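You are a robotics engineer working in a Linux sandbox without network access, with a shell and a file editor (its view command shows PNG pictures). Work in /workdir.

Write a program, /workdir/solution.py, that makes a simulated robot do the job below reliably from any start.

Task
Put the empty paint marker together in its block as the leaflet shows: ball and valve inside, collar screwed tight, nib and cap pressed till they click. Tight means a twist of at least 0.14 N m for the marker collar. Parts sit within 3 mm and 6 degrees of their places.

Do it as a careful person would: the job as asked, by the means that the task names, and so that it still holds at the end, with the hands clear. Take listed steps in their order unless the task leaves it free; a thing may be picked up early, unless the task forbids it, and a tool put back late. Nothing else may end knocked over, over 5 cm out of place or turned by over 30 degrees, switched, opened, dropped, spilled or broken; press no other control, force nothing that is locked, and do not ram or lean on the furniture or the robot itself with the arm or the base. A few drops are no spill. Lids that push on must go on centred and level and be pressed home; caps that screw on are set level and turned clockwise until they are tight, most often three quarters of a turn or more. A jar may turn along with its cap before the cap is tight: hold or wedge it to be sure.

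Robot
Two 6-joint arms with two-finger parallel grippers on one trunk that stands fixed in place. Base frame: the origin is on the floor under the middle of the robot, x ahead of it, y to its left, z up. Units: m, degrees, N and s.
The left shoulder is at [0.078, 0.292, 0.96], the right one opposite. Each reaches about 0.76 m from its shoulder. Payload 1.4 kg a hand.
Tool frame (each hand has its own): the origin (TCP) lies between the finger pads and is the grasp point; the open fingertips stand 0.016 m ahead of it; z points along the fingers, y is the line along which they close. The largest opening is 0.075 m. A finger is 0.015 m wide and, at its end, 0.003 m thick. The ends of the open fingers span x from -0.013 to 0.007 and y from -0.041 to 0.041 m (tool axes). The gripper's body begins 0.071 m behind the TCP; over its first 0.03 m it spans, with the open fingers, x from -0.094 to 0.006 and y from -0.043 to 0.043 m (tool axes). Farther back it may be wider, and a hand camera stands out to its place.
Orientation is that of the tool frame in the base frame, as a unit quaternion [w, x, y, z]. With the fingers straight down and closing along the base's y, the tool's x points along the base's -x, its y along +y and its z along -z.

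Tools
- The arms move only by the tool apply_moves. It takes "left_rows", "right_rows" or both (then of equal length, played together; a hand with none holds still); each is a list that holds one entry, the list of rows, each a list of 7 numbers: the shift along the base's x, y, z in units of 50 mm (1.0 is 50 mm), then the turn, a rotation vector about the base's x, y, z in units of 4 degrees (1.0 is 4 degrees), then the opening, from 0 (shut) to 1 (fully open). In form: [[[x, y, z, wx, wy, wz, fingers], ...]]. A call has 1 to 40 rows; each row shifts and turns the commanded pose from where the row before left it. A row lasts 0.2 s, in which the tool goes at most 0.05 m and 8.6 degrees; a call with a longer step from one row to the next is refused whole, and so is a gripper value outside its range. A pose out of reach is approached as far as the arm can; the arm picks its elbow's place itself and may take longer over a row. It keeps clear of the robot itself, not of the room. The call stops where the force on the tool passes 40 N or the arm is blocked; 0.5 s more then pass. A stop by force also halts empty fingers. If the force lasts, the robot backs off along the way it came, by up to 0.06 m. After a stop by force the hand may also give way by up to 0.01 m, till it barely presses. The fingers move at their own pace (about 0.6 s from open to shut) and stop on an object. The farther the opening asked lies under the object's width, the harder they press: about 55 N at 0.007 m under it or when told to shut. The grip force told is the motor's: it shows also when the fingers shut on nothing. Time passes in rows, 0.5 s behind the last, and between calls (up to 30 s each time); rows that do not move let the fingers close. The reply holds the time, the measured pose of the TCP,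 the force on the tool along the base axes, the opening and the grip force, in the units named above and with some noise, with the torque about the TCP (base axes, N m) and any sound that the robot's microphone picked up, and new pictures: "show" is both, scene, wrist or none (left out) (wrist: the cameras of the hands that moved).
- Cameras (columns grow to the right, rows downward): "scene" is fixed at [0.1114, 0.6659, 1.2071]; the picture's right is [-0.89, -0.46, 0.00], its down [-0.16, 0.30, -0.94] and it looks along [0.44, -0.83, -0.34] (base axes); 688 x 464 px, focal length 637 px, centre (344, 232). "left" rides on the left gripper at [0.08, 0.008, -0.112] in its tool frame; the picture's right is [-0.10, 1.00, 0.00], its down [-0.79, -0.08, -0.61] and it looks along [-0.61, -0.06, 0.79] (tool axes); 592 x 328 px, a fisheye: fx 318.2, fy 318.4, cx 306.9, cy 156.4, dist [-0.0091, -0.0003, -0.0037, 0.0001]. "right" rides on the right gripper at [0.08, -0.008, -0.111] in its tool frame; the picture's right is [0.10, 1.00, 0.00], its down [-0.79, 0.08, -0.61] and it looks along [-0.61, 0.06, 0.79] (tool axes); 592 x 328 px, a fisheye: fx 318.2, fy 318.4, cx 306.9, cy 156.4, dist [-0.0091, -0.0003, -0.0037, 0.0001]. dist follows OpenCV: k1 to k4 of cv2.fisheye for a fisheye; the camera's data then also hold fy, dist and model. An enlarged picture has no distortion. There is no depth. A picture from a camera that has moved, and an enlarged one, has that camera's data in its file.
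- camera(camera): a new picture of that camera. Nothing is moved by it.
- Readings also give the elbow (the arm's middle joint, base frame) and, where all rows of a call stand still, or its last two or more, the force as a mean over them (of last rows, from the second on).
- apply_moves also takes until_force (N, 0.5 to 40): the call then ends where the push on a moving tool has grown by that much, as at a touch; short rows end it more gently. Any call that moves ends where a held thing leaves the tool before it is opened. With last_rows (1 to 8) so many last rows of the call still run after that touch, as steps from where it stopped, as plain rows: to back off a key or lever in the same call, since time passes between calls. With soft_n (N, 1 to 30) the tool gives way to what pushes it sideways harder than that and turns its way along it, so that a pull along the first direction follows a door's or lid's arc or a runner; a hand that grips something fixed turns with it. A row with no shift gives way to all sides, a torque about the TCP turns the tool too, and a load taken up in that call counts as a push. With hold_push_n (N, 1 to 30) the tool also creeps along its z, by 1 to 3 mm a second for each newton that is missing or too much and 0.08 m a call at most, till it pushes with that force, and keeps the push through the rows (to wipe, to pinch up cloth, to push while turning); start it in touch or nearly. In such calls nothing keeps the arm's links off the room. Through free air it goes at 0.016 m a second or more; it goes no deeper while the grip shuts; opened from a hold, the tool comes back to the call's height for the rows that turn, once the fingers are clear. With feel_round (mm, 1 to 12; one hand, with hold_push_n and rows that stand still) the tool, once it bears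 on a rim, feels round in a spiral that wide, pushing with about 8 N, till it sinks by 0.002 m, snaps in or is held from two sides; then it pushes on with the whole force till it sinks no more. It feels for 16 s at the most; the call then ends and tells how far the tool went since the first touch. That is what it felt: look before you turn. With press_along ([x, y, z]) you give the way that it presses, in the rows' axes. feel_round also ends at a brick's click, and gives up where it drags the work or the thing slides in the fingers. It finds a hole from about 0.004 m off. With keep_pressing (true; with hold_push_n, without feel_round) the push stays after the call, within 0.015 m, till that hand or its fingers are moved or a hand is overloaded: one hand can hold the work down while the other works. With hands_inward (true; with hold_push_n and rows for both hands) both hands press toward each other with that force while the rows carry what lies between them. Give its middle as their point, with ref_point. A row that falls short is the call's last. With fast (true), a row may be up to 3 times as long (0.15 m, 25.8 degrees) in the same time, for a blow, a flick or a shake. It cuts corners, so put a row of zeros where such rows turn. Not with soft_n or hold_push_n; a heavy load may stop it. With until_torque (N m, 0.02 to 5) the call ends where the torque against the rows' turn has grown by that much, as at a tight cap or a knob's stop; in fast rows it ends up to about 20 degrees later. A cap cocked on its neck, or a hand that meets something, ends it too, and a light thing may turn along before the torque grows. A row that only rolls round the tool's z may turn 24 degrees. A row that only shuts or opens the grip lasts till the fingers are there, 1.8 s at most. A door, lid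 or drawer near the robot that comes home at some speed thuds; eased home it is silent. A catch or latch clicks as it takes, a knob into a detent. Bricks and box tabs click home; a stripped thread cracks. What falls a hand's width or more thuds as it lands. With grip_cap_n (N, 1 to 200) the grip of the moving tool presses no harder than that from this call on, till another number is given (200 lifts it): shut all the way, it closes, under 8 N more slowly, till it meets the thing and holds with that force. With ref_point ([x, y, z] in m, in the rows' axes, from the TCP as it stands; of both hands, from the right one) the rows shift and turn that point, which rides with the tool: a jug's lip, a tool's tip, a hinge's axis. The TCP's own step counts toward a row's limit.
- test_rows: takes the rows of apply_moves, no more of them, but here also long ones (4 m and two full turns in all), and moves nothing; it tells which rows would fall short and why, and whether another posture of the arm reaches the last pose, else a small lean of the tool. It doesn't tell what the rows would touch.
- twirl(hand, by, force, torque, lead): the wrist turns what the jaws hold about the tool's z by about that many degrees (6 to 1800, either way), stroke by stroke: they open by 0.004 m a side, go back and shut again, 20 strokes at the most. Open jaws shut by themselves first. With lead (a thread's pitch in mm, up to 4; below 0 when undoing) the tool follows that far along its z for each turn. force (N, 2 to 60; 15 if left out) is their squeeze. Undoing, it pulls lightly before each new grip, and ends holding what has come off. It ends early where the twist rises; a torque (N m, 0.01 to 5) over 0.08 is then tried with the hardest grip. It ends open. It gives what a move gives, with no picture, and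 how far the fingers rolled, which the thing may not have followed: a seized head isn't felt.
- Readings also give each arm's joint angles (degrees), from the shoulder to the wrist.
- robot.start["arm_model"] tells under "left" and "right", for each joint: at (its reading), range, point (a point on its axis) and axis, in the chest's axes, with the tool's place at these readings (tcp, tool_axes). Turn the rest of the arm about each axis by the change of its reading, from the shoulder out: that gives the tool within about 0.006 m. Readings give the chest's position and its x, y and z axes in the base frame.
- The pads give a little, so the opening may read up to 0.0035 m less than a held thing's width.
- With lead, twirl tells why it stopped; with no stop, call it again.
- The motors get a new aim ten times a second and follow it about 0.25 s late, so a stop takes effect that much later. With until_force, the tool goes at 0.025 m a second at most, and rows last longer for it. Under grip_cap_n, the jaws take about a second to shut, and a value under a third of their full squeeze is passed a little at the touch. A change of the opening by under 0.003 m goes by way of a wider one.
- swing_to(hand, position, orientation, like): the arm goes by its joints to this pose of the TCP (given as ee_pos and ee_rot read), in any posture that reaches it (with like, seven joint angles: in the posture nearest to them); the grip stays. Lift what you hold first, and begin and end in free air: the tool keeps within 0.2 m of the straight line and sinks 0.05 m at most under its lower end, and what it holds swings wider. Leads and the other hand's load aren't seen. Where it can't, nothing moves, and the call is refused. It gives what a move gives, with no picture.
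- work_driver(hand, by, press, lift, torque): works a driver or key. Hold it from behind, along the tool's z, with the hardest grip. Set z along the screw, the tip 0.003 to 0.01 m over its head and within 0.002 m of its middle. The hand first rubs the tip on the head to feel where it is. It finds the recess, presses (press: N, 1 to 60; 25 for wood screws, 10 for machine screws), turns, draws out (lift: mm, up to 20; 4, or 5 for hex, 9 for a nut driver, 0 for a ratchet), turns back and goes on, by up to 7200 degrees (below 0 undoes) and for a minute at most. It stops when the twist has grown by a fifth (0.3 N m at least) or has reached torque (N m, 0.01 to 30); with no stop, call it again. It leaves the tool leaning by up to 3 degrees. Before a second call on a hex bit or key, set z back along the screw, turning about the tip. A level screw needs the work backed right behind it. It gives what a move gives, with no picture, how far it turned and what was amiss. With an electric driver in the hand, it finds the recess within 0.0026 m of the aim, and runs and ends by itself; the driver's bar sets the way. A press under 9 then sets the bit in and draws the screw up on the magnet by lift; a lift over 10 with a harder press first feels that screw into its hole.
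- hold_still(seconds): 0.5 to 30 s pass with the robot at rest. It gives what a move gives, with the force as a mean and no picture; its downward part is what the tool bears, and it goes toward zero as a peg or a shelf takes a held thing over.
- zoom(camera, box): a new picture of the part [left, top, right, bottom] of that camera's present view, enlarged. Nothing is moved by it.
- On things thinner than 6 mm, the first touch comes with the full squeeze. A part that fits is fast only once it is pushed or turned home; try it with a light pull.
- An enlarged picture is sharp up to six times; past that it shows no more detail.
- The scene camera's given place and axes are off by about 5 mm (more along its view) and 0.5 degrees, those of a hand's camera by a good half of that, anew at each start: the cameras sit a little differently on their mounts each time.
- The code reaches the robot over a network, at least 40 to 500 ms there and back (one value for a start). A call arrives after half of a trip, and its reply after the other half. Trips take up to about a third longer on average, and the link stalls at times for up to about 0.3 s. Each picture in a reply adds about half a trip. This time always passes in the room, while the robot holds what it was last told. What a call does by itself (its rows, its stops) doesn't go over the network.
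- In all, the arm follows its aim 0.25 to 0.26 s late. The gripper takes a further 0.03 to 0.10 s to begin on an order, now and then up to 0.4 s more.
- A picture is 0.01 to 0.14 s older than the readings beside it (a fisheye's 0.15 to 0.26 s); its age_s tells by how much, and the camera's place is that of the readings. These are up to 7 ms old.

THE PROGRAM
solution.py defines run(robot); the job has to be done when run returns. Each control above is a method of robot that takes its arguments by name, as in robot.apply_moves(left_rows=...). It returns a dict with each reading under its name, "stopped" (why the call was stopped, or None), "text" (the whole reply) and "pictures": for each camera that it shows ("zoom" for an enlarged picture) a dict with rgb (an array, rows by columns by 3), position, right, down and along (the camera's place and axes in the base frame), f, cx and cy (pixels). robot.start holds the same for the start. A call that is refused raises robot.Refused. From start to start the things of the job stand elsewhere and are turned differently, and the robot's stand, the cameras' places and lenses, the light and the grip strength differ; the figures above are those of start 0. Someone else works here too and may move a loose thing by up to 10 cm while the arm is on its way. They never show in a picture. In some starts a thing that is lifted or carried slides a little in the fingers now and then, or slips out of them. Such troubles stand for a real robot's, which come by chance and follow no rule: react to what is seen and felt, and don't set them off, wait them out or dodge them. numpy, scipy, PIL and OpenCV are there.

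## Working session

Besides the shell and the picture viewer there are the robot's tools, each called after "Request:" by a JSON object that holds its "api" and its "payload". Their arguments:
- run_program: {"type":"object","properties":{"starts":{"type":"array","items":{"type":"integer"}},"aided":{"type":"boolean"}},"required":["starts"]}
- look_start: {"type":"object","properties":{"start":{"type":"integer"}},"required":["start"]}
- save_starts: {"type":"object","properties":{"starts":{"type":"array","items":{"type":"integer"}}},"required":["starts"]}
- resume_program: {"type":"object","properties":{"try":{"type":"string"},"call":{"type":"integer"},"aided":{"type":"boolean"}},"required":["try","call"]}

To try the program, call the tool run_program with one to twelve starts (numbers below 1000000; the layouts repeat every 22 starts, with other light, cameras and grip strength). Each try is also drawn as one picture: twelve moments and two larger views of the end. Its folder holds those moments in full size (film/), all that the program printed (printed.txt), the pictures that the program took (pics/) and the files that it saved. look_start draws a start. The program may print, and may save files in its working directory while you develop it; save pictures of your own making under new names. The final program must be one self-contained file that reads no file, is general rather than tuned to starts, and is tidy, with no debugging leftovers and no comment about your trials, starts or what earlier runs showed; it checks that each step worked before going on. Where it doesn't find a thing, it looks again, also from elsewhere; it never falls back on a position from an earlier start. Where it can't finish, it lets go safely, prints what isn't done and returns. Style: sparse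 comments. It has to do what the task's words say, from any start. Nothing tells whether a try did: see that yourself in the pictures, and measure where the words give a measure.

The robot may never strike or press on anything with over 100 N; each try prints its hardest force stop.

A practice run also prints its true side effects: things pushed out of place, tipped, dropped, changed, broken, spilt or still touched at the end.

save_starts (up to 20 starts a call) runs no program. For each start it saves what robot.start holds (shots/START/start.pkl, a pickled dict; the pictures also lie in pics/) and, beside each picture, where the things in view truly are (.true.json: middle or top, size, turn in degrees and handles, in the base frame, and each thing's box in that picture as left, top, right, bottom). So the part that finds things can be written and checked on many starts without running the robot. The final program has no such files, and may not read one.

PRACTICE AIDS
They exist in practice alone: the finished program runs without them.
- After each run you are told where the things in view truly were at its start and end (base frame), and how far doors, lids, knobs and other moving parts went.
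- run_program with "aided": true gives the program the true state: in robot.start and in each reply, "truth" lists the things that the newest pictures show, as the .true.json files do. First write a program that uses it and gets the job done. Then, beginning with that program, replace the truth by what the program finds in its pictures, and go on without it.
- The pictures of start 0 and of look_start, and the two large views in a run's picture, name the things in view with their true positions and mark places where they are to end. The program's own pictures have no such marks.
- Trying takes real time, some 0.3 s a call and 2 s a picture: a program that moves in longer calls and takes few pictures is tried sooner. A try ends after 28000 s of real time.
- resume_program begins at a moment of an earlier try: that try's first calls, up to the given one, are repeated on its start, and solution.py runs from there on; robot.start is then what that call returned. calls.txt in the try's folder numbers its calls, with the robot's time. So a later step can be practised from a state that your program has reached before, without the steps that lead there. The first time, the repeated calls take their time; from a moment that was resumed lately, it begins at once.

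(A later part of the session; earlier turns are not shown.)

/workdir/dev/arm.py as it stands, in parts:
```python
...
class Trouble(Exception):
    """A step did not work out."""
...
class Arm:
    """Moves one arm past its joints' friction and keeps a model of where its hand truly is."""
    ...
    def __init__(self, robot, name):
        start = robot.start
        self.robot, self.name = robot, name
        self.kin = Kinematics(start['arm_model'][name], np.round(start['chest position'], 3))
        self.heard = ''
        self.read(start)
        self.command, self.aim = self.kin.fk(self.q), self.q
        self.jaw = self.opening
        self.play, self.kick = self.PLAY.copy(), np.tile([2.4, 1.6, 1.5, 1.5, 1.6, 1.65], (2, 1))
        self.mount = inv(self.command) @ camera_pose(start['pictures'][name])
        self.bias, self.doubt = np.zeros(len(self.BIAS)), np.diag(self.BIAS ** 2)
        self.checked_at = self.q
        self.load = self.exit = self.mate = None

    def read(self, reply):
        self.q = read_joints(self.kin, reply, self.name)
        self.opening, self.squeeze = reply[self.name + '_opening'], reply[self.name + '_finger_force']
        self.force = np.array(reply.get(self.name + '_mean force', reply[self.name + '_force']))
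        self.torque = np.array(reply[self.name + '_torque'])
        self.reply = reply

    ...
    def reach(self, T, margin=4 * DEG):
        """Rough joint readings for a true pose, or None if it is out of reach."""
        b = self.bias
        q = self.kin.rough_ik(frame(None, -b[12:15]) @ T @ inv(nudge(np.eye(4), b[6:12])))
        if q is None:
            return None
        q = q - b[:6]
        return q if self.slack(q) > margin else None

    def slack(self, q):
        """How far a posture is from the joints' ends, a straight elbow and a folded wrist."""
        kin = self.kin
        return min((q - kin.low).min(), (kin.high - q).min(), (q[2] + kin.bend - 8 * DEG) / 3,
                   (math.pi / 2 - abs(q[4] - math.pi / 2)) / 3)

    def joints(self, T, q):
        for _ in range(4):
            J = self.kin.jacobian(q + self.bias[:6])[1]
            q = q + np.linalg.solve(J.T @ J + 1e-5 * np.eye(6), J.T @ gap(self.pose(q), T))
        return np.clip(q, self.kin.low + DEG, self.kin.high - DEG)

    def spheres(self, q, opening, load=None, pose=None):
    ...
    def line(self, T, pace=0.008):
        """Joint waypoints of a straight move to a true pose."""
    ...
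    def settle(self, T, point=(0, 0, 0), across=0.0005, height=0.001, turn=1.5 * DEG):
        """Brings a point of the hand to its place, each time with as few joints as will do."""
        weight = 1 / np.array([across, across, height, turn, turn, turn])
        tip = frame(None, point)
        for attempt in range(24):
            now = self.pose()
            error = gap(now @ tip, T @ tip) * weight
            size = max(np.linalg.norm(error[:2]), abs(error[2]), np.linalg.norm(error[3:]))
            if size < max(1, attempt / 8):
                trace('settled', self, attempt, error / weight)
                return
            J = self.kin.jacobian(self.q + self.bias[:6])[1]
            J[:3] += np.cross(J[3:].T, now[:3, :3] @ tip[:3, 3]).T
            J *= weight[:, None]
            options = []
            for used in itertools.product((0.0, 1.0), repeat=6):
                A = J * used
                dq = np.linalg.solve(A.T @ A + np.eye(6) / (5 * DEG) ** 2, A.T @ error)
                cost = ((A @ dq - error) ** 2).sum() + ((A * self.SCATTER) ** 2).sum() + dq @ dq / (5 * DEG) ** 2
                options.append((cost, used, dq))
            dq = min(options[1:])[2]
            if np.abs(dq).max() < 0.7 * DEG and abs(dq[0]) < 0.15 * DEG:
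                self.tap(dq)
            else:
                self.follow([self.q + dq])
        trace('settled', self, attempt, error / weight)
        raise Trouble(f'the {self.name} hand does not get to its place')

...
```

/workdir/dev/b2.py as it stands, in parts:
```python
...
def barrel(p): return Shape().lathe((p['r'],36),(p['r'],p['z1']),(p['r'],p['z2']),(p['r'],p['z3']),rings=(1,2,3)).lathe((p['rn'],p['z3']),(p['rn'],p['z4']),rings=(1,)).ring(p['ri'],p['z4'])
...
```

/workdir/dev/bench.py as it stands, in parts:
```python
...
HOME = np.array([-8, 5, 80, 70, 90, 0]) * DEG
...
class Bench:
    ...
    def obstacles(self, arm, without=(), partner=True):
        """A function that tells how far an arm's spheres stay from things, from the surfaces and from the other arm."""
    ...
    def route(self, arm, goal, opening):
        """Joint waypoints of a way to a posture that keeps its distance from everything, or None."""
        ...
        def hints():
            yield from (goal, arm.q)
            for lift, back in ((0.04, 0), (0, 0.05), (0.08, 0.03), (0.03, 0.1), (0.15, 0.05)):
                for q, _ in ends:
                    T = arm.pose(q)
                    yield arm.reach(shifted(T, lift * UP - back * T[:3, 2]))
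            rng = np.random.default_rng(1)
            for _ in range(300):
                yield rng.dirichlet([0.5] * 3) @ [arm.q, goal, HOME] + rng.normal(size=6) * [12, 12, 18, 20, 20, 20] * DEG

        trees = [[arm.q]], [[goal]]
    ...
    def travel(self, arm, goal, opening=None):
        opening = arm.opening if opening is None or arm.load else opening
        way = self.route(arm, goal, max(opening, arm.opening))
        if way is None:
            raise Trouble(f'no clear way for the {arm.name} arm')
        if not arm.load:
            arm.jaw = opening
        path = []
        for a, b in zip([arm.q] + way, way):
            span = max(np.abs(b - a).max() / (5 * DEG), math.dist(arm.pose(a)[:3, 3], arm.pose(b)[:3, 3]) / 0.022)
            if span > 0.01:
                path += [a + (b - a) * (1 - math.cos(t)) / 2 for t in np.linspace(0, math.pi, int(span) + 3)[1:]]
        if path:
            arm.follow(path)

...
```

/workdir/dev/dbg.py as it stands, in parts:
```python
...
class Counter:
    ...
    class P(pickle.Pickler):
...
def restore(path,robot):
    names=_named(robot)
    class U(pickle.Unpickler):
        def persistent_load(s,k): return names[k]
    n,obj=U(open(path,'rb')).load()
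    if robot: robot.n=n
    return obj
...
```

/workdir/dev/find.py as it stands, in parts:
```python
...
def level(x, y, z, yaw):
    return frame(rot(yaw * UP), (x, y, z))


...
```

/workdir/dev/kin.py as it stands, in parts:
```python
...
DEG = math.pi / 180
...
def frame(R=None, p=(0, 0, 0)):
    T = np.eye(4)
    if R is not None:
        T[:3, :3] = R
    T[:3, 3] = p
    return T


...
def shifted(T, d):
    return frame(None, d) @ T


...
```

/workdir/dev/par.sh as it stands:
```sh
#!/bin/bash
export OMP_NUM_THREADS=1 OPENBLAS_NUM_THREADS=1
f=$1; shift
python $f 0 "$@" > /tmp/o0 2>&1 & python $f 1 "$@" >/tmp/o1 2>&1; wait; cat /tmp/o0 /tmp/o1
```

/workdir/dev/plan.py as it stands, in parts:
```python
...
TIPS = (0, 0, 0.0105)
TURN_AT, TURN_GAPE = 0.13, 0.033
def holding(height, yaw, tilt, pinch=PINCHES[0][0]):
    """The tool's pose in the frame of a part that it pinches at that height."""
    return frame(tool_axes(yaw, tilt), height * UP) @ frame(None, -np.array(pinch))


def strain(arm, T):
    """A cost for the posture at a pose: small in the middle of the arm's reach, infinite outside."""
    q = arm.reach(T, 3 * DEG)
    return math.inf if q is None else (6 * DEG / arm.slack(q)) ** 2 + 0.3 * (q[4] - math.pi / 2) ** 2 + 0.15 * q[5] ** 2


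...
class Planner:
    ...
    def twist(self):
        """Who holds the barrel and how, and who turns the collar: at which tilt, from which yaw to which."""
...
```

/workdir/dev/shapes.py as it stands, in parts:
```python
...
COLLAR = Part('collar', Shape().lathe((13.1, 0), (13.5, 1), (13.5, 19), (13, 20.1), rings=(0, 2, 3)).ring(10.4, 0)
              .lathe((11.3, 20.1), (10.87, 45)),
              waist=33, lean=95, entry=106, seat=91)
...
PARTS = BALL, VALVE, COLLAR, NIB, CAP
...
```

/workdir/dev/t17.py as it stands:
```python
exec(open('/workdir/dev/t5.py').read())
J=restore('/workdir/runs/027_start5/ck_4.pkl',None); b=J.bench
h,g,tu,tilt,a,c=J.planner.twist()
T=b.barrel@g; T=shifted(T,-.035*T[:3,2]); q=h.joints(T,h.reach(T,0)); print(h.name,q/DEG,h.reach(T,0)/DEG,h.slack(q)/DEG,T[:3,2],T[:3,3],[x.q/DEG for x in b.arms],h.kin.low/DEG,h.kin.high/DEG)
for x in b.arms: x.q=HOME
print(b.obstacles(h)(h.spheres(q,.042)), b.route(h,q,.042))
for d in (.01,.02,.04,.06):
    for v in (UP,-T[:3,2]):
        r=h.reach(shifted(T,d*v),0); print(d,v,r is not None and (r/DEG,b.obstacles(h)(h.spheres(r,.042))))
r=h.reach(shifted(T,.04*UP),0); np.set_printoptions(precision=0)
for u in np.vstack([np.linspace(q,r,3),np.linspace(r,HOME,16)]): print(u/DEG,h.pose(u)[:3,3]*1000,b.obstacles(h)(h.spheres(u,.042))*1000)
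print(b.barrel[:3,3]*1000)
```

```bash
cd /workdir; python - <<'E'
s=open('dev/bench.py').read()
s=s.replace('''            for _ in range(300):
                yield rng.dirichlet([0.5] * 3) @ [arm.q, goal, HOME] + rng.normal(size=6) * [12, 12, 18, 20, 20, 20] * DEG
''','''            for _ in range(120):
                yield rng.dirichlet([0.5] * 3) @ [arm.q, goal, HOME] + rng.normal(size=6) * [12, 12, 18, 20, 20, 20] * DEG
                for tree in trees:
                    yield tree[rng.integers(len(tree))][-1] + rng.normal(size=6) * rng.integers(2, size=6) * 25 * DEG
''')
s=s.replace('''        if way is None:
            raise Trouble''','''        if way is None:
            arm.shunned.append(goal)
            raise Trouble''')
open('dev/bench.py','w').write(s)
s=open('dev/arm.py').read()
s=s.replace("        self.heard = ''\n","        self.heard, self.shunned = '', []\n")
s=s.replace('''        tip = frame(None, point)
''','''        tip = frame(None, point)
        if self.reach(T, 0.0) is None:
            raise Trouble(f'the {self.name} arm cannot reach its goal')
''')
s=s.replace('''        raise Trouble(f'the {self.name} hand does not''','''        self.shunned.append(self.q)
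        raise Trouble(f'the {self.name} hand does not''')
open('dev/arm.py','w').write(s)
s=open('dev/plan.py').read()
s=s.replace('''    return math.inf if q is None else (6 * DEG / arm.slack(q)) ** 2 + 0.3 * (q[4] - math.pi / 2) ** 2 + 0.15 * q[5] ** 2
''','''    if q is None:
        return math.inf
    failures = sum(np.abs(q - other).max() < 25 * DEG for other in arm.shunned)
    return (6 * DEG / arm.slack(q)) ** 2 + 0.3 * (q[4] - math.pi / 2) ** 2 + 0.15 * q[5] ** 2 + 2.5 * failures
''')
open('dev/plan.py','w').write(s)
E
cat > dev/t16.py <<'E'
exec(open('/workdir/dev/t5.py').read())
Arm.shunned=[]
dv.trace=lambda k,*a: k=='note' and line.append(f'tw{a[1]:.1f}')
for s in range(int(sys.argv[1]),22,2):
    b=restore(f'/tmp/w/ck_L{s}.pkl',None); P=Planner(b); barrel=b.barrel; line=[]
    for p in PARTS[:3]: b.places.pop(p); b.fitted[p]=level(0,0,p.seat+.007*(p is COLLAR),0)
    h,g,tu,tilt,a,c=P.twist(); t=time.time()
    T=b.barrel@g; B=shifted(T,-.035*T[:3,2]); q=h.joints(B,h.reach(B,0)); r1=b.route(h,q,.042); h.q=h.joints(T,q); h.opening=.025
    B=barrel@holding(TURN_AT+.03,a,tilt,TIPS); q=tu.reach(B,0); r2=q is not None and b.route(tu,tu.joints(B,q),TURN_GAPE)
    print(s,line,h.name,'hold tilt',round(math.degrees(math.atan2(-g[2,0],-g[2,2]))),(h.q/DEG).round(),'turn',round(tilt/DEG),round((a-c)/DEG),'routes',r1 and len(r1),r2 and len(r2),q is not None and (b.obstacles(tu)(tu.spheres(q,TURN_GAPE))*1000).round(),int(time.time()-t))
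E
dev/par.sh dev/t16.py | sort -n; sed -i 's/^J=restore/Arm.shunned=[];J=restore/' dev/t17.py; python dev/t17.py | sed -n 3p
```

```text
0 ['tw4.0'] left hold tilt -54 [10. 74. 46. 54. 35. 99.] turn 68 90 routes 1 1 [ 9. 60. 40.] 0
1 ['tw3.3'] right hold tilt -62 [20. 75. 46. 52. 26. 92.] turn 45 110 routes 1 1 [ 9. 60. 27.] 0
2 ['tw3.7'] right hold tilt -62 [ 13.  76.  46.  47.  28. 104.] turn 57 90 routes 1 1 [ 9. 60. 25.] 0
3 ['tw3.2'] right hold tilt -62 [26. 71. 55. 55. 27. 88.] turn 45 110 routes 1 1 [ 9. 60. 30.] 0
4 ['tw7.4'] left hold tilt 77 [ 12.  48. 115. -53.  54. -10.] turn 78 50 routes 2 1 [10. 60. 21.] 0
5 ['tw2.7'] left hold tilt -62 [ 66.  76.  45.  64. 153. -83.] turn 0 110 routes 2 2 [11. 60. 28.] 0
6 ['tw3.1'] right hold tilt -62 [26. 73. 51. 58. 28. 86.] turn 45 110 routes 1 1 [ 9. 60. 29.] 0
7 ['tw6.1'] left hold tilt -47 [ 22.  79.  31.  53.  45. 115.] turn 78 90 routes 1 1 [10. 60. 40.] 0
8 ['tw3.7'] right hold tilt -54 [26. 68. 55. 56. 34. 87.] turn 57 100 routes 1 1 [ 9. 60. 22.] 0
9 ['tw2.9'] left hold tilt -54 [ 67.  65.  64.  44. 147. -94.] turn 0 90 routes 2 2 [12. 60. 20.] 0
10 ['tw2.9'] left hold tilt -54 [ 66.  65.  64.  45. 146. -97.] turn 0 90 routes 2 2 [12. 60. 20.] 0
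11 ['tw3.5'] left hold tilt -54 [ 6. 69. 57. 64. 37. 79.] turn 68 100 routes 1 1 [ 9. 60. 40.] 0
12 ['tw3.0'] left hold tilt -54 [ 65.  64.  65.  44. 143. -95.] turn 0 90 routes 2 2 [12. 60. 19.] 0
13 ['tw3.1'] right hold tilt -54 [ 61.  71.  52.  58. 144. -97.] turn 0 90 routes 3 1 [11. 60. 19.] 0
14 ['tw3.7'] right hold tilt -62 [ 23.  79.  39.  50.  31. 107.] turn 45 110 routes 1 1 [ 9. 60. 25.] 0
15 ['tw3.7'] right hold tilt -62 [ 7. 70. 56. 46. 25. 94.] turn 68 100 routes 1 1 [ 9. 60. 25.] 0
16 ['tw3.4'] right hold tilt -62 [14. 68. 60. 47. 26. 96.] turn 57 110 routes 1 1 [ 9. 60. 25.] 0
17 ['tw3.6'] left hold tilt -54 [11. 68. 58. 55. 36. 90.] turn 68 100 routes 1 1 [ 9. 60. 40.] 0
18 ['tw3.1'] right hold tilt -54 [  63.   64.   64.   45.  143. -101.] turn 0 90 routes 2 1 [12. 60. 14.] 0
19 ['tw3.3'] right hold tilt -62 [ 20.  67.  64.  32.  27. 101.] turn 45 110 routes 1 1 [ 9. 60. 25.] 0
20 ['tw3.3'] right hold tilt -62 [ 23.  73.  52.  39.  28. 105.] turn 45 110 routes 1 1 [ 9. 60. 25.] 0
21 ['tw2.9'] right hold tilt -54 [ 63.  68.  57.  54. 145. -86.] turn 0 90 routes 3 1 [11. 60. 18.] 0
[0.01 0.02 0.04] [array([ 1.19,  1.24,  0.41,  1.01,  2.47, -1.44]), array([ 1.22,  1.25,  0.68,  1.33,  2.52, -1.23]), array([ 1.19,  1.27,  0.63,  1.33,  2.6 , -1.26]), array([ 1.2 ,  1.4 ,  0.61,  1.34,  2.64, -1.32])]
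```

```bash
cd /workdir && wc -l dev/{kin,vis,shapes,find,parts,arm,bench,survey,plan,job,dbg,e15}.py && cat dev/job.py
```

```text
  142 dev/kin.py
  220 dev/vis.py
   80 dev/shapes.py
   96 dev/find.py
  191 dev/parts.py
  222 dev/arm.py
  277 dev/bench.py
  130 dev/survey.py
  219 dev/plan.py
  375 dev/job.py
   58 dev/dbg.py
   17 dev/e15.py
 2027 total


# ---------------------------------------------------------------- measuring at the marker

class Gauge:
    def __init__(self, bench):
        self.bench, self.tight = bench, False

    def watch(self, eyes, height):
        """Pictures of the marker at that height, each fitted to the barrel, whose lean is brought up to date."""
        bench, views = self.bench, []
        for eye in eyes:
            if eye:
                bench.look(eye)
            views.append(bench.look(eye, apply(bench.barrel, height * UP), 0.055))
        rigid = [(BARREL, np.eye(4))] + [(COLLAR.shape, bench.fitted.get(COLLAR))] * self.tight
        others = bench.bodies() + [(arm.load[0].shape, arm.pose() @ arm.load[1]) for arm in bench.arms if arm.load]
        terms = [(view, shape, lambda x, T=T: nudge(bench.board, x) @ T) for view in views for shape, T in rigid]
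        fit = fit_edges(terms, [0.0002, 0.0002, 0.0001, 0.008, 0.008, 1e-4], 0.005, others, 3)
        bench.barrel = nudge(bench.board, fit.x)
        trace('note', 'watch', fit.x * 1000, fit.support)
        for view in views:
            terms = [(view, shape, lambda x, T=T: shifted(bench.barrel, x) @ T) for shape, T in rigid]
            view.pose = shifted(view.pose, -fit_edges(terms, [0.0004] * 3, 0.0015, others).x)
        return views

    def best_fit(self, views, part, starts, prior):
        """The part's pose from the first start that fits well, else from the best. None if none fits."""
        best, bodies = (0.0, None), self.bench.bodies()
        for start in starts:
            T, fit = refine(views, part.shape, start, prior, (0.005, 0.002, 0.001), bodies)
            best = max(best, (mean_support(fit), T, fit), key=lambda b: b[0])
            if best[0] > 0.68:
                break
        trace('fitted', part.name, views, part.shape, starts[0], best[1], best[2]) if best[0] else 0
        return best[1] if best[0] > 0.42 else None

    def held(self, arm, eyes):
        """Measures how a part sits in the fingers over the marker."""
        part, hold = arm.load
        views = self.watch(eyes, (arm.pose() @ hold)[2, 3] - self.bench.barrel[2, 3] + part.length / 4)
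        pads = arm.pose() @ frame(None, TIPS)
        starts = [nudge(pads, np.r_[-sag * UP, tip * DEG * pads[:3, 1]]) @ frame(None, -np.array(TIPS)) @ hold
                  for sag in (0, 0.004, -0.004) for tip in (0, 10, -10, 22, -22)]
        T = self.best_fit(views, part, starts, [0.003] * 3 + [1e-4 if part is BALL else 0.1] * 2 + [0.1 if part is NIB else 1e-4])
        if T is None:
            raise Trouble(f'the {part.name} is not seen in the fingers')
        arm.load = part, inv(arm.pose()) @ T

    def seated(self, part, eyes, heights):
        """How far above its seat a part sits in the marker, looked for at these heights. None if it is not there."""
        bench = self.bench
        seat = inv(bench.barrel) @ bench.base(part) @ frame(None, part.seat * UP)
        views = self.watch(eyes, seat[2, 3] + heights[0] + 0.02)
        starts = [bench.barrel @ shifted(seat, height * UP) for height in heights]
        T = self.best_fit(views, part, starts, [0.0003, 0.0003, 0.003, 0.02, 0.02, 1e-4])
        if T is None:
            return None
        bench.fitted[part] = inv(bench.barrel) @ T
        above = bench.fitted[part][2, 3] - seat[2, 3]
        trace('note', 'seated', part.name, above * 1000, bench.fitted[part][:2, 2:] * 1000)
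        return above

    def slot(self, arm):
        """Finds how the collar's slot is turned. Tells whether it was seen."""
        bench = self.bench
        bench.park(arm.mate)
        top = apply(bench.base(NIB), NIB.entry * UP)
        bench.go_look(arm, top, 0.21, 25 * DEG, without=[BARREL, *bench.fitted])
        self.watch([arm], 0.11)
        view = bench.picture(arm, top, 0.025)
        disc = np.vstack([circle(r, 45, 72) for r in np.arange(5, 10.1, 0.5)]) * MM
        tone = view.sample(view.soft, view.project(apply(bench.base(NIB), disc)))
        odd = np.minimum(np.abs(np.log((tone + 4) / (np.median(tone[-72:], 0) + 4))).mean(1), 0.4)
        score, yaw = max((np.corrcoef(odd, (np.abs(disc @ rot(yaw * UP))[:, :2] < [0.0079, 0.0054]).all(1))[0, 1], yaw)
                         for yaw in np.arange(0, 180, 2) * DEG)
        T0 = bench.base(NIB) @ level(0, 0, 0, yaw)
        T, fit = refine([view], SLOT, T0, [0.0003] * 3 + [1e-3, 1e-3, 0.1], (0.001,), step=4.0)
        trace('fitted', 'slot', [view], SLOT, T0, T, fit)
        trace('note', 'slot', score, bearing(T[:3, 0]) / DEG)
        bench.fitted[COLLAR] = level(0, 0, COLLAR.seat, bearing((inv(bench.barrel) @ T)[:3, 0]))
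        return score > 0.6


# ---------------------------------------------------------------- the job

class Job:
    # How deep each part is let down before the fingers open, and how far above its seat it may then rest.
    DEPTH = {VALVE: 0.012, COLLAR: 0.008, NIB: 0.011, CAP: 0.02}
    REST = {VALVE: 0.002, COLLAR: 0.0095, NIB: 0.008, CAP: 0.008}

    def __init__(self, robot):
        self.robot, self.bench = robot, Bench(robot)
        self.scout, self.planner, self.gauge = Scout(self.bench), Planner(self.bench), Gauge(self.bench)
        self.origin = None

    def heard(self, sound):
        return any(sound in arm.heard for arm in self.bench.arms)

    def recheck(self, arm, part):
        bench = self.bench
        bench.look(arm)
        view = bench.look(arm, apply(bench.places[part], part.middle), 0.042)
        T, support = rest_fit([view], part, bench.places[part], bench.bodies())
        trace('fitted', 'recheck', [view], part.shape, bench.places[part], T, Fit(0, 0, support, 0))
        if support < 0.42:
            raise Trouble(f'the {part.name} is no longer where it was')
        bench.places[part] = T

    def pick(self, part, grasp):
        bench, arm = self.bench, grasp.arm
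        trace('note', 'pick', part.name, arm.name, grasp.hold[2], grasp[2:])
        bench.park(arm.mate)
        bench.go(arm, shifted(bench.places[part] @ grasp.hold, grasp.away), grasp.gape)
        self.recheck(arm, part)
        arm.exit = grasp.gape, grasp.away
        arm.glide(shifted(bench.places[part] @ grasp.hold, 0.25 * grasp.away))
        self.recheck(arm, part)
        T = bench.places[part] @ grasp.hold
        arm.glide(T, 0.003)
        arm.settle(T, (0, 0, 0.012), 0.0008, 0.0008)
        arm.grip(0.0, 12)
        if not 0.7 * grasp.width - 0.001 < arm.opening < grasp.width + 0.005:
            raise Trouble(f'the fingers missed the {part.name}')
        arm.grip(0.0, 15 if part is BALL else 35)
        trace('note', 'gripped', part.name, arm.opening, arm.squeeze)
        self.origin = bench.places.pop(part), grasp
        arm.load = part, inv(arm.pose()) @ self.origin[0]
        arm.glide(shifted(arm.pose(), 0.004 * UP + 0.1 * grasp.away + 0.012 * UP * (part is not COLLAR)), 0.004)
        arm.glide(shifted(T, grasp.away))
        arm.exit = None

    def set_down(self, place, grasp):
        bench, arm = self.bench, grasp.arm
        part, hold = arm.load
        T = place @ grasp.hold
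        T = shifted(T, max(0.0, apply(place, part.shape.points)[:, 2].min() - apply(T @ hold, part.shape.points)[:, 2].min()) * UP)
        if arm.exit:
            arm.glide(shifted(arm.pose(), arm.exit[1]))
            arm.exit = None
        bench.park(arm.mate)
        bench.go(arm, shifted(T, grasp.away))
        bench.look(arm)
        arm.exit = grasp.gape, grasp.away
        arm.glide(shifted(T, 0.1 * grasp.away + 0.008 * UP))
        arm.glide(shifted(T, -0.0005 * UP), 0.002)
        bench.places[part] = place
        arm.withdraw()

    def fetch(self, part):
        """Picks a part up so that it can be put in, by way of a better place if need be. Returns the arm."""
        bench, planner = self.bench, self.planner
        for patience in (7, 12, math.inf):
            perched = part in bench.places and bench.places[part][2, 3] > bench.board[2, 3] + 0.07
            T = bench.places[part] if perched else self.scout.locate(part)
            onward = planner.deliverable(part, T)
            cost, grasp = planner.choose(part, T, onward)
            trace('note', 'cost', cost)
            detour = cost > patience and not perched and planner.detour(part, T, onward)
            if not detour:
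                break
            self.pick(part, detour[0])
            self.set_down(*detour[1:])
        if grasp is None:
            raise Trouble(f'found no way to pick up the {part.name}')
        self.pick(part, grasp)
        return grasp.arm

    def bring(self, arm, part):
        """Carries a part over the marker and has the other hand watch. Returns the tool's pose by the part's height."""
        bench, watcher = self.bench, arm.mate
        goal = self.planner.delivery(arm, part, inv(arm.load[1]), bench.obstacles(arm, [BARREL, *bench.fitted], False))[1]
        if goal is None:
            raise Trouble(f'the {part.name} cannot be brought over the marker')
        goal = inv(bench.base(part)) @ goal

        def above(height, aside=(0, 0)):
            return bench.base(part) @ shifted(goal, (*aside, height)) @ inv(arm.load[1])
        bench.go(arm, above(part.hover + 0.018))
        spot = apply(bench.base(part), (part.entry - 0.02) * UP)
        own = bearing(spot - apply(arm.pose(), arm.mount[:3, 3]))
        side = min((own + 90 * DEG, own - 90 * DEG), key=lambda a: abs(wrap(a - bearing(spot - watcher.kin.point[0]))))
        bench.go_look(watcher, spot, 0.24, 60 * DEG, side, without=[BARREL, *bench.fitted])
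        return above

    def foot(self, arm):
        """Where the held part's foot is, from the place at which it enters."""
        part, hold = arm.load
        return (inv(self.bench.base(part)) @ arm.pose() @ hold)[:3, 3] - part.entry * UP

    def aim(self, arm, above):
        """Brings the held part just over its opening, till the cameras see it centred there."""
        part, eyes = arm.load[0], (arm, arm.mate, None)
        arm.glide(above(part.hover), 0.004)
        self.gauge.held(arm, eyes)
        arm.exit = arm.opening + 0.012, 0.03 * UP
        if part is CAP:
            arm.settle(above(part.hover - 0.005), arm.load[1][:3, 3], 0.001, 0.002)
        arm.glide(above(0.003), 0.002)
        for _ in range(4):
            arm.settle(above(0.002), arm.load[1][:3, 3], 0.0005, 0.001)
            self.gauge.held(arm, eyes)
            trace('note', 'aimed', self.foot(arm) * 1000)
            if np.linalg.norm(self.foot(arm)[:2]) < (0.0008 if part.base else 0.0012):
                return
        if np.linalg.norm(self.foot(arm)[:2]) > 0.003:
            raise Trouble(f'the {part.name} could not be centred')

    def lower(self, arm, above, depth, patience=14):
        """Lets the held part down in short steps, feeling about where it catches. Returns how deep it got."""
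        trim, stalls, deepest = np.zeros(2), 0, self.foot(arm)[2]
        while stalls < (patience if deepest > -0.003 else 4) and deepest > 0.001 - depth:
            now = self.foot(arm)
            if stalls:
                seek = 0.0004 * math.sqrt(max(stalls - 3, 0)) * np.array([math.cos(2.4 * stalls), math.sin(2.4 * stalls)])
                trim = np.clip(trim + 0.7 * (seek - now[:2]), -0.003, 0.003)
            arm.glide(above(max(min(now[2], deepest + 0.001) - 0.003, -depth - 0.001), trim), 0.001)
            now = self.foot(arm)
            trace('note', 'lower', stalls, now * 1000, trim * 1000, arm.force)
            stalls += 1
            if now[2] < deepest - 0.001:
                trim, stalls, deepest = np.zeros(2), 0, now[2]
        return -self.foot(arm)[2]

    def put_in(self, part):
        bench = self.bench
        self.scout.review()
        if part is NIB and not any(map(self.gauge.slot, sorted(bench.arms, key=lambda a: math.dist(a.kin.point[0], bench.board[:3, 3])))):
            raise Trouble('the slot in the collar is not seen')
        arm = self.fetch(part)
        above = self.bring(arm, part)
        arm.heard = arm.mate.heard = ''
        for _ in range(3):
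            self.aim(arm, above)
            if part is BALL or self.lower(arm, above, self.DEPTH[part]) > 0.004:
                break
        arm.withdraw()
        if part is BALL:
            bench.fitted[part] = frame(None, part.seat * UP)
            return
        travel = part.entry - part.seat
        height = self.gauge.seated(part, (arm, arm.mate, None), [0.007 * (part is COLLAR), *np.arange(0, travel + 0.003, 0.005)])
        if height is None or height > self.REST[part]:
            if height is not None:
                bench.places[part] = bench.barrel @ bench.fitted.pop(part)
            raise Trouble(f'the {part.name} did not go in')

    def swing(self, arm, poses, rest=True):
        path = [arm.q]
        for T in poses:
            path.append(arm.joints(T, path[-1]))
        arm.follow(path[1:], rest)

    def screw(self):
        """Runs the collar down with a grip that slips early, then tightens it by the measured twist."""
        bench = self.bench
        self.scout.review()
        holder, grip, turner, tilt, first, last = self.planner.twist()
        back = -0.035 * (bench.barrel @ grip)[:3, 2]
        bench.go(holder, shifted(bench.barrel @ grip, back), 0.042)
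        holder.exit = 0.042, back
        for share in (0.4, 0):
            bench.look(holder)
            holder.glide(shifted(bench.barrel @ grip, share * back), 0.004)
        holder.settle(bench.barrel @ grip, TIPS, 0.0007, 0.003)
        holder.grip(0.0, 55)

        def arc(a, b, step=7 * DEG):
            return [bench.barrel @ holding(TURN_AT, y, tilt, TIPS) for y in np.linspace(a, b, int(abs(b - a) / step) + 2)[1:]]
        bench.go(turner, shifted(arc(first, first)[0], 0.03 * UP), TURN_GAPE)
        bench.look(turner)
        turner.exit = TURN_GAPE, 0.03 * UP
        turner.glide(arc(first, first)[0])
        idle, spent, firm, above = [], 0.0, 0.0, 0.007
        while not self.gauge.tight:
            above = self.gauge.seated(COLLAR, [turner], [above, 0.0, 0.004])
            if above is None or spent > 5 * 2 * math.pi:
                raise Trouble('the collar does not run down its thread')
            turner.settle(arc(first, first)[0], TIPS, 0.001, 0.0025)
            yaw = first
            if above > 0.0004 and spent < 3.3 * 2 * math.pi:
                turner.grip(0.0, 14)
                if not idle:
                    for y in np.arange(first, last + 0.01, -10 * DEG):
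                        self.swing(turner, arc(y, y - 10 * DEG), False)
                        idle.append((y - 10 * DEG, turner.torque[2]))
                    trace('note', 'idle', np.array(idle)[:, 1])
                else:
                    self.swing(turner, arc(first, last), False)
                    trace('note', 'end', turner.torque[2])
                yaw = last
            else:
                turner.grip(0.0, 42)
                twist = 0.0
                while yaw > last + 2 * DEG and not self.gauge.tight:
                    step = (8 if twist < 0.1 else 3) * DEG
                    self.swing(turner, arc(yaw, yaw - step, 4.1 * DEG), False)
                    yaw -= step
                    twist = turner.torque[2] - np.interp(yaw, *np.transpose(idle[::-1] or [(0, 0.1)]))
                    firm = firm + step if twist > 0.17 else 0.0
                    self.gauge.tight = bool(twist > 0.28 or firm > 20 * DEG)
                    trace('note', 'twist', twist, holder.torque[2])
            spent += first - yaw
            turner.relax(TURN_GAPE)
            if not self.gauge.tight:
                self.swing(turner, arc(yaw, first))
        bench.fitted[COLLAR] = frame(None, COLLAR.seat * UP)
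        turner.withdraw()
        holder.withdraw()

    def press(self, part):
        """Presses a part down, harder step by step, till it clicks."""
        bench = self.bench
        if self.heard('snap'):
            return
        grasp = self.planner.pressing(part)
        if grasp is None:
            raise Trouble(f'found no way to press the {part.name}')
        arm = grasp.arm
        bench.park(*bench.arms)
        bench.go(arm, shifted(bench.barrel @ bench.fitted[part] @ grasp.hold, grasp.away), grasp.gape)
        height = self.gauge.seated(part, [arm, None], [0.001, 0.006])
        if height is None:
            raise Trouble(f'the {part.name} is not seen in the marker')
        T = bench.barrel @ bench.fitted[part]
        arm.exit = grasp.gape, grasp.away
        arm.glide(T @ grasp.hold, 0.004)
        arm.settle(T @ grasp.hold, PINCHES[0][0], 0.0008, 0.001)
        arm.grip(0.0, 200)
        q = arm.q + arm.lead(0)
        push = arm.effort(arm.q, T[:3, 3])
        for force in range(2, 25, 2):
            arm.send([q + push * force] * 3)
            trace('note', 'press', force, arm.force)
            if self.heard('snap'):
                break
        arm.send([q + push * 2] * 2)
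        arm.withdraw()
        height = self.gauge.seated(part, [arm, None], [0.0, 0.005])
        if not self.heard('snap'):
            raise Trouble(f'the {part.name} did not click')

    def recover(self):
        """Sets down what is held, lets go and brings both arms clear."""
        for arm in sorted(self.bench.arms, key=lambda a: -a.pose()[2, 3]):
            if arm.load and arm.opening > 0.004:
                self.set_down(*self.origin)
            arm.withdraw()
        self.bench.park(*self.bench.arms)

    def steps(self):
        yield 'find the things', self.scout.prepare
        for part in PARTS:
            yield f'put the {part.name} in place', functools.partial(self.put_in, part)
            if part is COLLAR:
                yield 'screw the collar tight', self.screw
            if part.base:
                yield f'press the {part.name} home', functools.partial(self.press, part)
        yield 'bring the hands clear', self.recover

    def attempt(self, action):
        try:
            action()
        except (Trouble, self.robot.Refused) as trouble:
            print(trouble)
            trace('trouble', trouble)
            return False
        return True

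    def persist(self, action, tries=5):
        for _ in range(tries):
            if self.attempt(action):
                return True
            any(self.attempt(self.recover) for _ in range(3))
        return False
```

```bash
cd /workdir && cat dev/arm.py dev/dbg.py dev/e15.py dev/build.sh
```

```text
# ---------------------------------------------------------------- one arm

class Trouble(Exception):
    """A step did not work out."""


def camera_pose(picture):
    u, _, vt = np.linalg.svd(np.array([picture['right'], picture['down'], picture['along']]).T)
    return frame(u @ vt, picture['position'])


@functools.lru_cache(maxsize=None)
def hand_spheres(opening, eye):
    """Spheres (x, y, z, r) that cover the hand; its opening and its camera's y are in mm."""
    z, heel, thick = np.array(FINGER, float)[::-1].T
    rows = []
    for h in (16, 12, 8, 3, -3, -9, -17, -26, -36, -44, -51, -66):
        back, t = np.interp(h, z, heel), np.interp(h, z, thick)
        for x in np.linspace(6, back, int((6 - back) / (4 if h > 0 else 9)) + 1):
            rows += [(x, side * (opening / 2 + y), h, 0) for side in (-1, 1) for y in (0, t)]
    rows += [(x, y, -78, 12) for x in (-84, -64, -44, -24, -4) for y in (-34, -12, 12, 34)]
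    rows += [(x, y, -62, 7) for x in range(-90, 1, 15) for y in (-36, 36)]
    rows += [(-44, 0, h, 33) for h in (-105, -130, -155, -180)] + [(-82, y, -100, 16) for y in (-8, 8)]
    return np.array(rows + [(x, eye * x / 80, -122, 10) for x in range(-5, 70, 14)] + [(87, eye, -122, 17)]) * MM


class Arm:
    """Moves one arm past its joints' friction and keeps a model of where its hand truly is."""

    PLAY = np.array([[0.38, 1.2, 0.8, 0.95, 0.7, 0.65], [0.38, 1.55, 1.3, 1.0, 0.7, 0.7]]) * DEG
    STIFFNESS = np.array([80.0, 80.0, 80.0, 10.0, 10.0, 10.0])
    SCATTER = np.array([0.07, 0.12, 0.14, 0.09, 0.06, 0.06]) * DEG
    BIAS = np.r_[np.array([1.5, 1.0, 1.0, 2.5, 2.0, 2.5]) * DEG, [0.0012] * 3, [0.3 * DEG] * 3, [0.012] * 3,
                 0.02, 0.02, 0.05, 0.05]

    def __init__(self, robot, name):
        start = robot.start
        self.robot, self.name = robot, name
        self.kin = Kinematics(start['arm_model'][name], np.round(start['chest position'], 3))
        self.heard, self.shunned = '', []
        self.read(start)
        self.command, self.aim = self.kin.fk(self.q), self.q
        self.jaw = self.opening
        self.play, self.kick = self.PLAY.copy(), np.tile([2.4, 1.6, 1.5, 1.5, 1.6, 1.65], (2, 1))
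        self.mount = inv(self.command) @ camera_pose(start['pictures'][name])
        self.bias, self.doubt = np.zeros(len(self.BIAS)), np.diag(self.BIAS ** 2)
        self.checked_at = self.q
        self.load = self.exit = self.mate = None

    def read(self, reply):
        self.q = read_joints(self.kin, reply, self.name)
        self.opening, self.squeeze = reply[self.name + '_opening'], reply[self.name + '_finger_force']
        self.force = np.array(reply.get(self.name + '_mean force', reply[self.name + '_force']))
        self.torque = np.array(reply[self.name + '_torque'])
        self.reply = reply

    def pose(self, q=None, bias=None):
        q, b = self.q if q is None else q, self.bias if bias is None else bias
        sag = np.r_[0, b[15:], 0] * (self.kin.jacobian(q)[1][2] + [0, 0.42, 0.28, 0.06, 0, 0])
        return frame(None, b[12:15]) @ self.kin.fk(q + b[:6] + sag) @ nudge(np.eye(4), b[6:12])

    def reach(self, T, margin=4 * DEG):
        """Rough joint readings for a true pose, or None if it is out of reach."""
        b = self.bias
        q = self.kin.rough_ik(frame(None, -b[12:15]) @ T @ inv(nudge(np.eye(4), b[6:12])))
        if q is None:
            return None
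        q = q - b[:6]
        return q if self.slack(q) > margin else None

    def slack(self, q):
        """How far a posture is from the joints' ends, a straight elbow and a folded wrist."""
        kin = self.kin
        return min((q - kin.low).min(), (kin.high - q).min(), (q[2] + kin.bend - 8 * DEG) / 3,
                   (math.pi / 2 - abs(q[4] - math.pi / 2)) / 3)

    def joints(self, T, q):
        for _ in range(4):
            J = self.kin.jacobian(q + self.bias[:6])[1]
            q = q + np.linalg.solve(J.T @ J + 1e-5 * np.eye(6), J.T @ gap(self.pose(q), T))
        return np.clip(q, self.kin.low + DEG, self.kin.high - DEG)

    def spheres(self, q, opening, load=None, pose=None):
        T, _, p = self.kin.chain(q + self.bias[:6])
        wrist = apply(T, self.kin.wrist)
        links = np.vstack([np.linspace(p[1], p[2], 5)[1:], np.linspace(p[2], p[3], 6)[1:],
                           wrist + 0.06 * unit(p[4] - wrist)]) + self.bias[12:15]
        T = frame(None, self.bias[12:15]) @ T @ nudge(np.eye(4), self.bias[6:12]) if pose is None else pose
        hand = hand_spheres(round(opening / MM), 8 if self.name == 'left' else -8)
        if load:
            hand = np.vstack([hand, np.pad(apply(load[1], load[0].shape.points[::2]), ((0, 0), (0, 1)))])
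        return np.vstack([np.c_[links, np.full(len(links), 0.047)], np.c_[apply(T, hand[:, :3]), hand[:, 3]]])

    def camera_model(self):
        """The camera's pose, how it depends on the biases, and its covariance."""
        C = self.pose() @ self.mount
        H = np.stack([gap(C, self.pose(None, self.bias + d) @ self.mount) / 1e-4
                      for d in np.eye(len(self.bias)) * 1e-4], 1)
        drift = min(np.linalg.norm(self.q - self.checked_at), 0.7)
        self.doubt[:6, :6] += np.eye(6) * drift * (0.06 * DEG) ** 2
        self.checked_at = self.q
        J = H[:, :6]
        return C, H, H @ self.doubt @ H.T + J @ J.T * (0.04 * DEG) ** 2 + np.diag([1e-8] * 6)

    def correct(self, H, S, shift, info):
        gain = self.doubt @ H.T @ np.linalg.inv(S)
        self.bias = self.bias + gain @ shift
        self.doubt = self.doubt - gain @ (S - np.linalg.inv(np.linalg.inv(S) + info)) @ gain.T

    def send(self, aims, **options):
        """Plays joint aims, one to a row."""
        rows = []
        for q in aims:
            T = self.kin.fk(np.clip(q, self.kin.low + 0.3 * DEG, self.kin.high - 0.3 * DEG))
            d = gap(self.command, T)
            n = int(max(np.linalg.norm(d[:3]) / 0.045, np.linalg.norm(d[3:]) / (8 * DEG))) + 1
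            rows += [[*(d[:3] / 0.05 / n), *(d[3:] / (4 * DEG) / n), float(np.clip(self.jaw / FULL, 0, 1))]] * n
            self.command = T
        self.aim = aims[-1]
        for i in range(0, len(rows), 40):
            reply = self.robot.apply_moves(**{self.name + '_rows': [rows[i:i + 40]]}, **options)
            self.read(reply)
            self.mate.read(reply)
            self.heard += str(reply.get('heard', ''))
            trace('sent', self, reply)
            if reply['stopped']:
                self.command, self.aim = self.kin.fk(self.q), self.q
                raise Trouble(f'the {self.name} arm was stopped: {reply["stopped"]}')

    def lead(self, way):
        """How far each joint's aim has to run ahead of it to move it that way, or to leave it at rest."""
        ahead, behind = self.play
        return (ahead - behind + np.sign(way) * (ahead + behind)) / 2

    def follow(self, path, rest=True):
        """Runs along joint waypoints, leading each joint by its dead band, then lets the joints rest."""
        start, aims, way = self.q, [], np.zeros(6)
        for before, q in zip([start] + path, path):
            way = np.where(np.abs(q - before) > 0.02 * DEG, np.sign(q - before), way)
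            aims.append(q + self.lead(way))
        self.send(aims + aims[-1:] * 2 + [path[-1] + self.lead(0)] * rest)
        if rest:
            short = np.clip((path[-1] - self.q) * way, -0.6 * DEG, 0.6 * DEG)
            for j in np.flatnonzero((path[-1] - start) * way > 0.5 * DEG):
                self.play[int(way[j] < 0), j] += 0.35 * short[j]
            self.play = np.clip(self.play, 0.4 * self.PLAY, 1.6 * self.PLAY)

    def effort(self, q, point):
        """The offsets of the joints' aims that press down on a point with one newton."""
        J = self.kin.jacobian(q + self.bias[:6])[1]
        return J.T @ np.r_[-UP, np.cross(UP, point - self.pose(q)[:3, 3])] / self.STIFFNESS

    def tap(self, dq):
        """Shifts joints by less than their dead band, with one short pulse."""
        start, rest, side = self.q, self.lead(0), (np.int8(dq < 0), np.arange(6))
        self.send([start + rest + (self.lead(dq) - rest) * self.kick[side] + 1.3 * dq, start + rest])
        share = np.clip((self.q - start) / (dq + 1e-9), 0, 2.5)
        self.kick[side] = np.clip(self.kick[side] + (dq != 0) * 0.13 * (1 - share), 0.9, 3.0)

    def line(self, T, pace=0.008):
        """Joint waypoints of a straight move to a true pose."""
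        start = self.pose()
        d = gap(start, T)
        n = int(max(np.linalg.norm(d[:3]) / pace, np.linalg.norm(d[3:]) / (pace * 8))) + 1
        path = [self.q]
        for t in np.linspace(0, 1, n + 1)[1:]:
            path.append(self.joints(nudge(start, d * t), path[-1]))
        return path[1:]

    def glide(self, T, pace=0.008):
        self.follow(self.line(T, pace))

    def settle(self, T, point=(0, 0, 0), across=0.0005, height=0.001, turn=1.5 * DEG):
        """Brings a point of the hand to its place, each time with as few joints as will do."""
        weight = 1 / np.array([across, across, height, turn, turn, turn])
        tip = frame(None, point)
        if self.reach(T, 0.0) is None:
            raise Trouble(f'the {self.name} arm cannot reach its goal')
        for attempt in range(24):
            now = self.pose()
            error = gap(now @ tip, T @ tip) * weight
            size = max(np.linalg.norm(error[:2]), abs(error[2]), np.linalg.norm(error[3:]))
            if size < max(1, attempt / 8):
                trace('settled', self, attempt, error / weight)
                return
            J = self.kin.jacobian(self.q + self.bias[:6])[1]
            J[:3] += np.cross(J[3:].T, now[:3, :3] @ tip[:3, 3]).T
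            J *= weight[:, None]
            options = []
            for used in itertools.product((0.0, 1.0), repeat=6):
                A = J * used
                dq = np.linalg.solve(A.T @ A + np.eye(6) / (5 * DEG) ** 2, A.T @ error)
                cost = ((A @ dq - error) ** 2).sum() + ((A * self.SCATTER) ** 2).sum() + dq @ dq / (5 * DEG) ** 2
                options.append((cost, used, dq))
            dq = min(options[1:])[2]
            if np.abs(dq).max() < 0.7 * DEG and abs(dq[0]) < 0.15 * DEG:
                self.tap(dq)
            else:
                self.follow([self.q + dq])
        trace('settled', self, attempt, error / weight)
        self.shunned.append(self.q)
        raise Trouble(f'the {self.name} hand does not get to its place')

    def grip(self, opening, force=None):
        self.jaw = opening
        self.send([self.aim] * 2, **({} if force is None else {'grip_cap_n': force}))

    def relax(self, opening):
        """Takes the strain out of the joints, then opens the fingers."""
        self.send([self.q + self.lead(0)])
        self.grip(opening, 200)

    def withdraw(self):
        """Lets go and leaves a tight spot by the way that was noted on going in."""
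        self.load = None
        if self.exit:
            opening, shift = self.exit
            self.relax(opening)
            self.glide(shifted(self.pose(), shift), 0.006)
            self.exit = None

import pickle,time
np.set_printoptions(precision=2,suppress=True,linewidth=200)
LOG=open('log.txt','w')
def say(*a): print(*a,file=LOG,flush=True)
def trace(kind,*a):
    if kind=='sent' and (x:=[l for l in a[1]['text'].split('\n') if not l.startswith(('left','right','chest','clock','stops so far'))]): say('REPLY',a[1]['clock'],x)
    if kind=='registered': say('reg',a[0] and a[0].name,a[2].support,a[2].counts,a[2].x*1000)
    if kind=='settled' and a[1]>5: say('settled',a[1],a[2]*1000)
N=[0]; SENT=[]
def draw(view,bodies,col=(0,255,0)):
    im=(255*(view.rgb/255.)**.7).astype(np.uint8)
    for s,T in bodies:
        for u in view.outline(s,T,bodies,6)[1]: cv2.circle(im,tuple(np.round(u).astype(int)),1,col,-1)
    return im
_trace=trace
def trace(kind,*a):
    if kind=='registered' and a[2].support[0]>.6 and np.abs(a[2].x[:3]).max()<.0015: return
    _trace(kind,*a)
    if kind=='sent': SENT.append((a[0].name,a[0].q,a[0].aim,a[0].force,a[0].torque,a[0].kin.jacobian(a[0].q)[1]))
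    if kind=='note': say(*a)
    if kind=='trouble':
        import traceback; say('TROUBLE',a[0],[f.name for f in traceback.extract_tb(a[0].__traceback__)])
    if kind=='fitted':
        tag,views,shape,T0,T,fit=a; N[0]+=1
        say('fit',N[0],tag,gap(T0,T)*[1e3,1e3,1e3,57,57,57],fit.support,fit.counts)
        cv2.imwrite(f'f{N[0]:03d}_{tag}.jpg',np.hstack([cv2.resize(draw(v,[(shape,T)]),(592,592))[::-1,::-1,::-1] for v in views]))
def from_truth(b,robot):
    TR={t['name']:t for t in robot.start['truth']}; B=TR['marker filling board']
    W=b.board@inv(level(*B['centre'][:2],.758,B['yaw']*DEG))
    for p in PARTS:
        t=[t for n,t in TR.items() if n.endswith(p.name)][0]
        b.places[p]=W@level(*t['centre'][:2],t['foot_top_z'][0],t['yaw']*DEG)
class Counter:
    def __init__(s,r,n=0): s.r=r; s.n=n; s.start=r.start; s.Refused=r.Refused; s.seen={}
    def __getattr__(s,k):
        def f(**kw):
            s.n+=1; out=getattr(s.r,k)(**kw); s.last=out
            if 'truth' in out: s.truth={t['name'].split()[-1]:t for t in out['truth']}; [s.seen.setdefault(k,[]).append(t) for k,t in s.truth.items()]
            return out
        return f
def _named(robot): return dict(robot=robot,**{k:v for k,v in globals().items() if isinstance(v,(Part,Shape,type)) and k[0].isupper() and getattr(v,'__module__',__name__)==__name__})
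def checkpoint(name,robot,obj):
    ids={id(v):k for k,v in _named(robot).items()}
    class P(pickle.Pickler):
        def persistent_id(s,o): return ids.get(id(o))
    with open(f'ck_{name}.pkl','wb') as f: P(f).dump((robot.n,obj))
    say('CHECKPOINT',name,robot.n)
def restore(path,robot):
    names=_named(robot)
    class U(pickle.Unpickler):
        def persistent_load(s,k): return names[k]
    n,obj=U(open(path,'rb')).load()
    if robot: robot.n=n
    return obj
def true(robot,*names):
    robot.zoom(camera='scene',box=[0,0,688,464])
    return {n:[robot.truth[n][k] for k in ('centre','yaw','tilt')] for n in names if n in robot.truth}
RESUME=None
def run(robot):
    robot=Counter(robot); first=0
    if RESUME: J=restore(glob.glob('/workdir/runs/%s/ck_%d.pkl'%RESUME)[0],robot); first=RESUME[1]
    else: J=Job(robot)
    try:
        for i,(name,action) in list(enumerate(J.steps()))[first:]:
            if i>first: checkpoint(str(i),robot,J)
            say('####',name,'cpu',int(time.process_time()))
            ok=J.persist(action)
            say('TRUE',{k:(np.round(apply(inv(level(*robot.seen['barrel'][0]['centre'][:2],.758,0)),v[-1]['centre'])*1000).astype(int).tolist(),v[-1]['yaw'],v[-1]['tilt']) for k,v in robot.seen.items() if k in name or k=='barrel'})
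            if not ok: say('FAILED',name); print('FAILED',name); break
        else: say('DONE')
    except Exception:
        import traceback; say('CRASH',traceback.format_exc()); print('CRASH')
    pickle.dump(SENT,open('sent.pkl','wb'))
import glob
#!/bin/bash
cd /workdir; cat dev/{kin,vis,shapes,find,parts,arm,bench,survey,plan,job,dbg,$1}.py > solution.py
```

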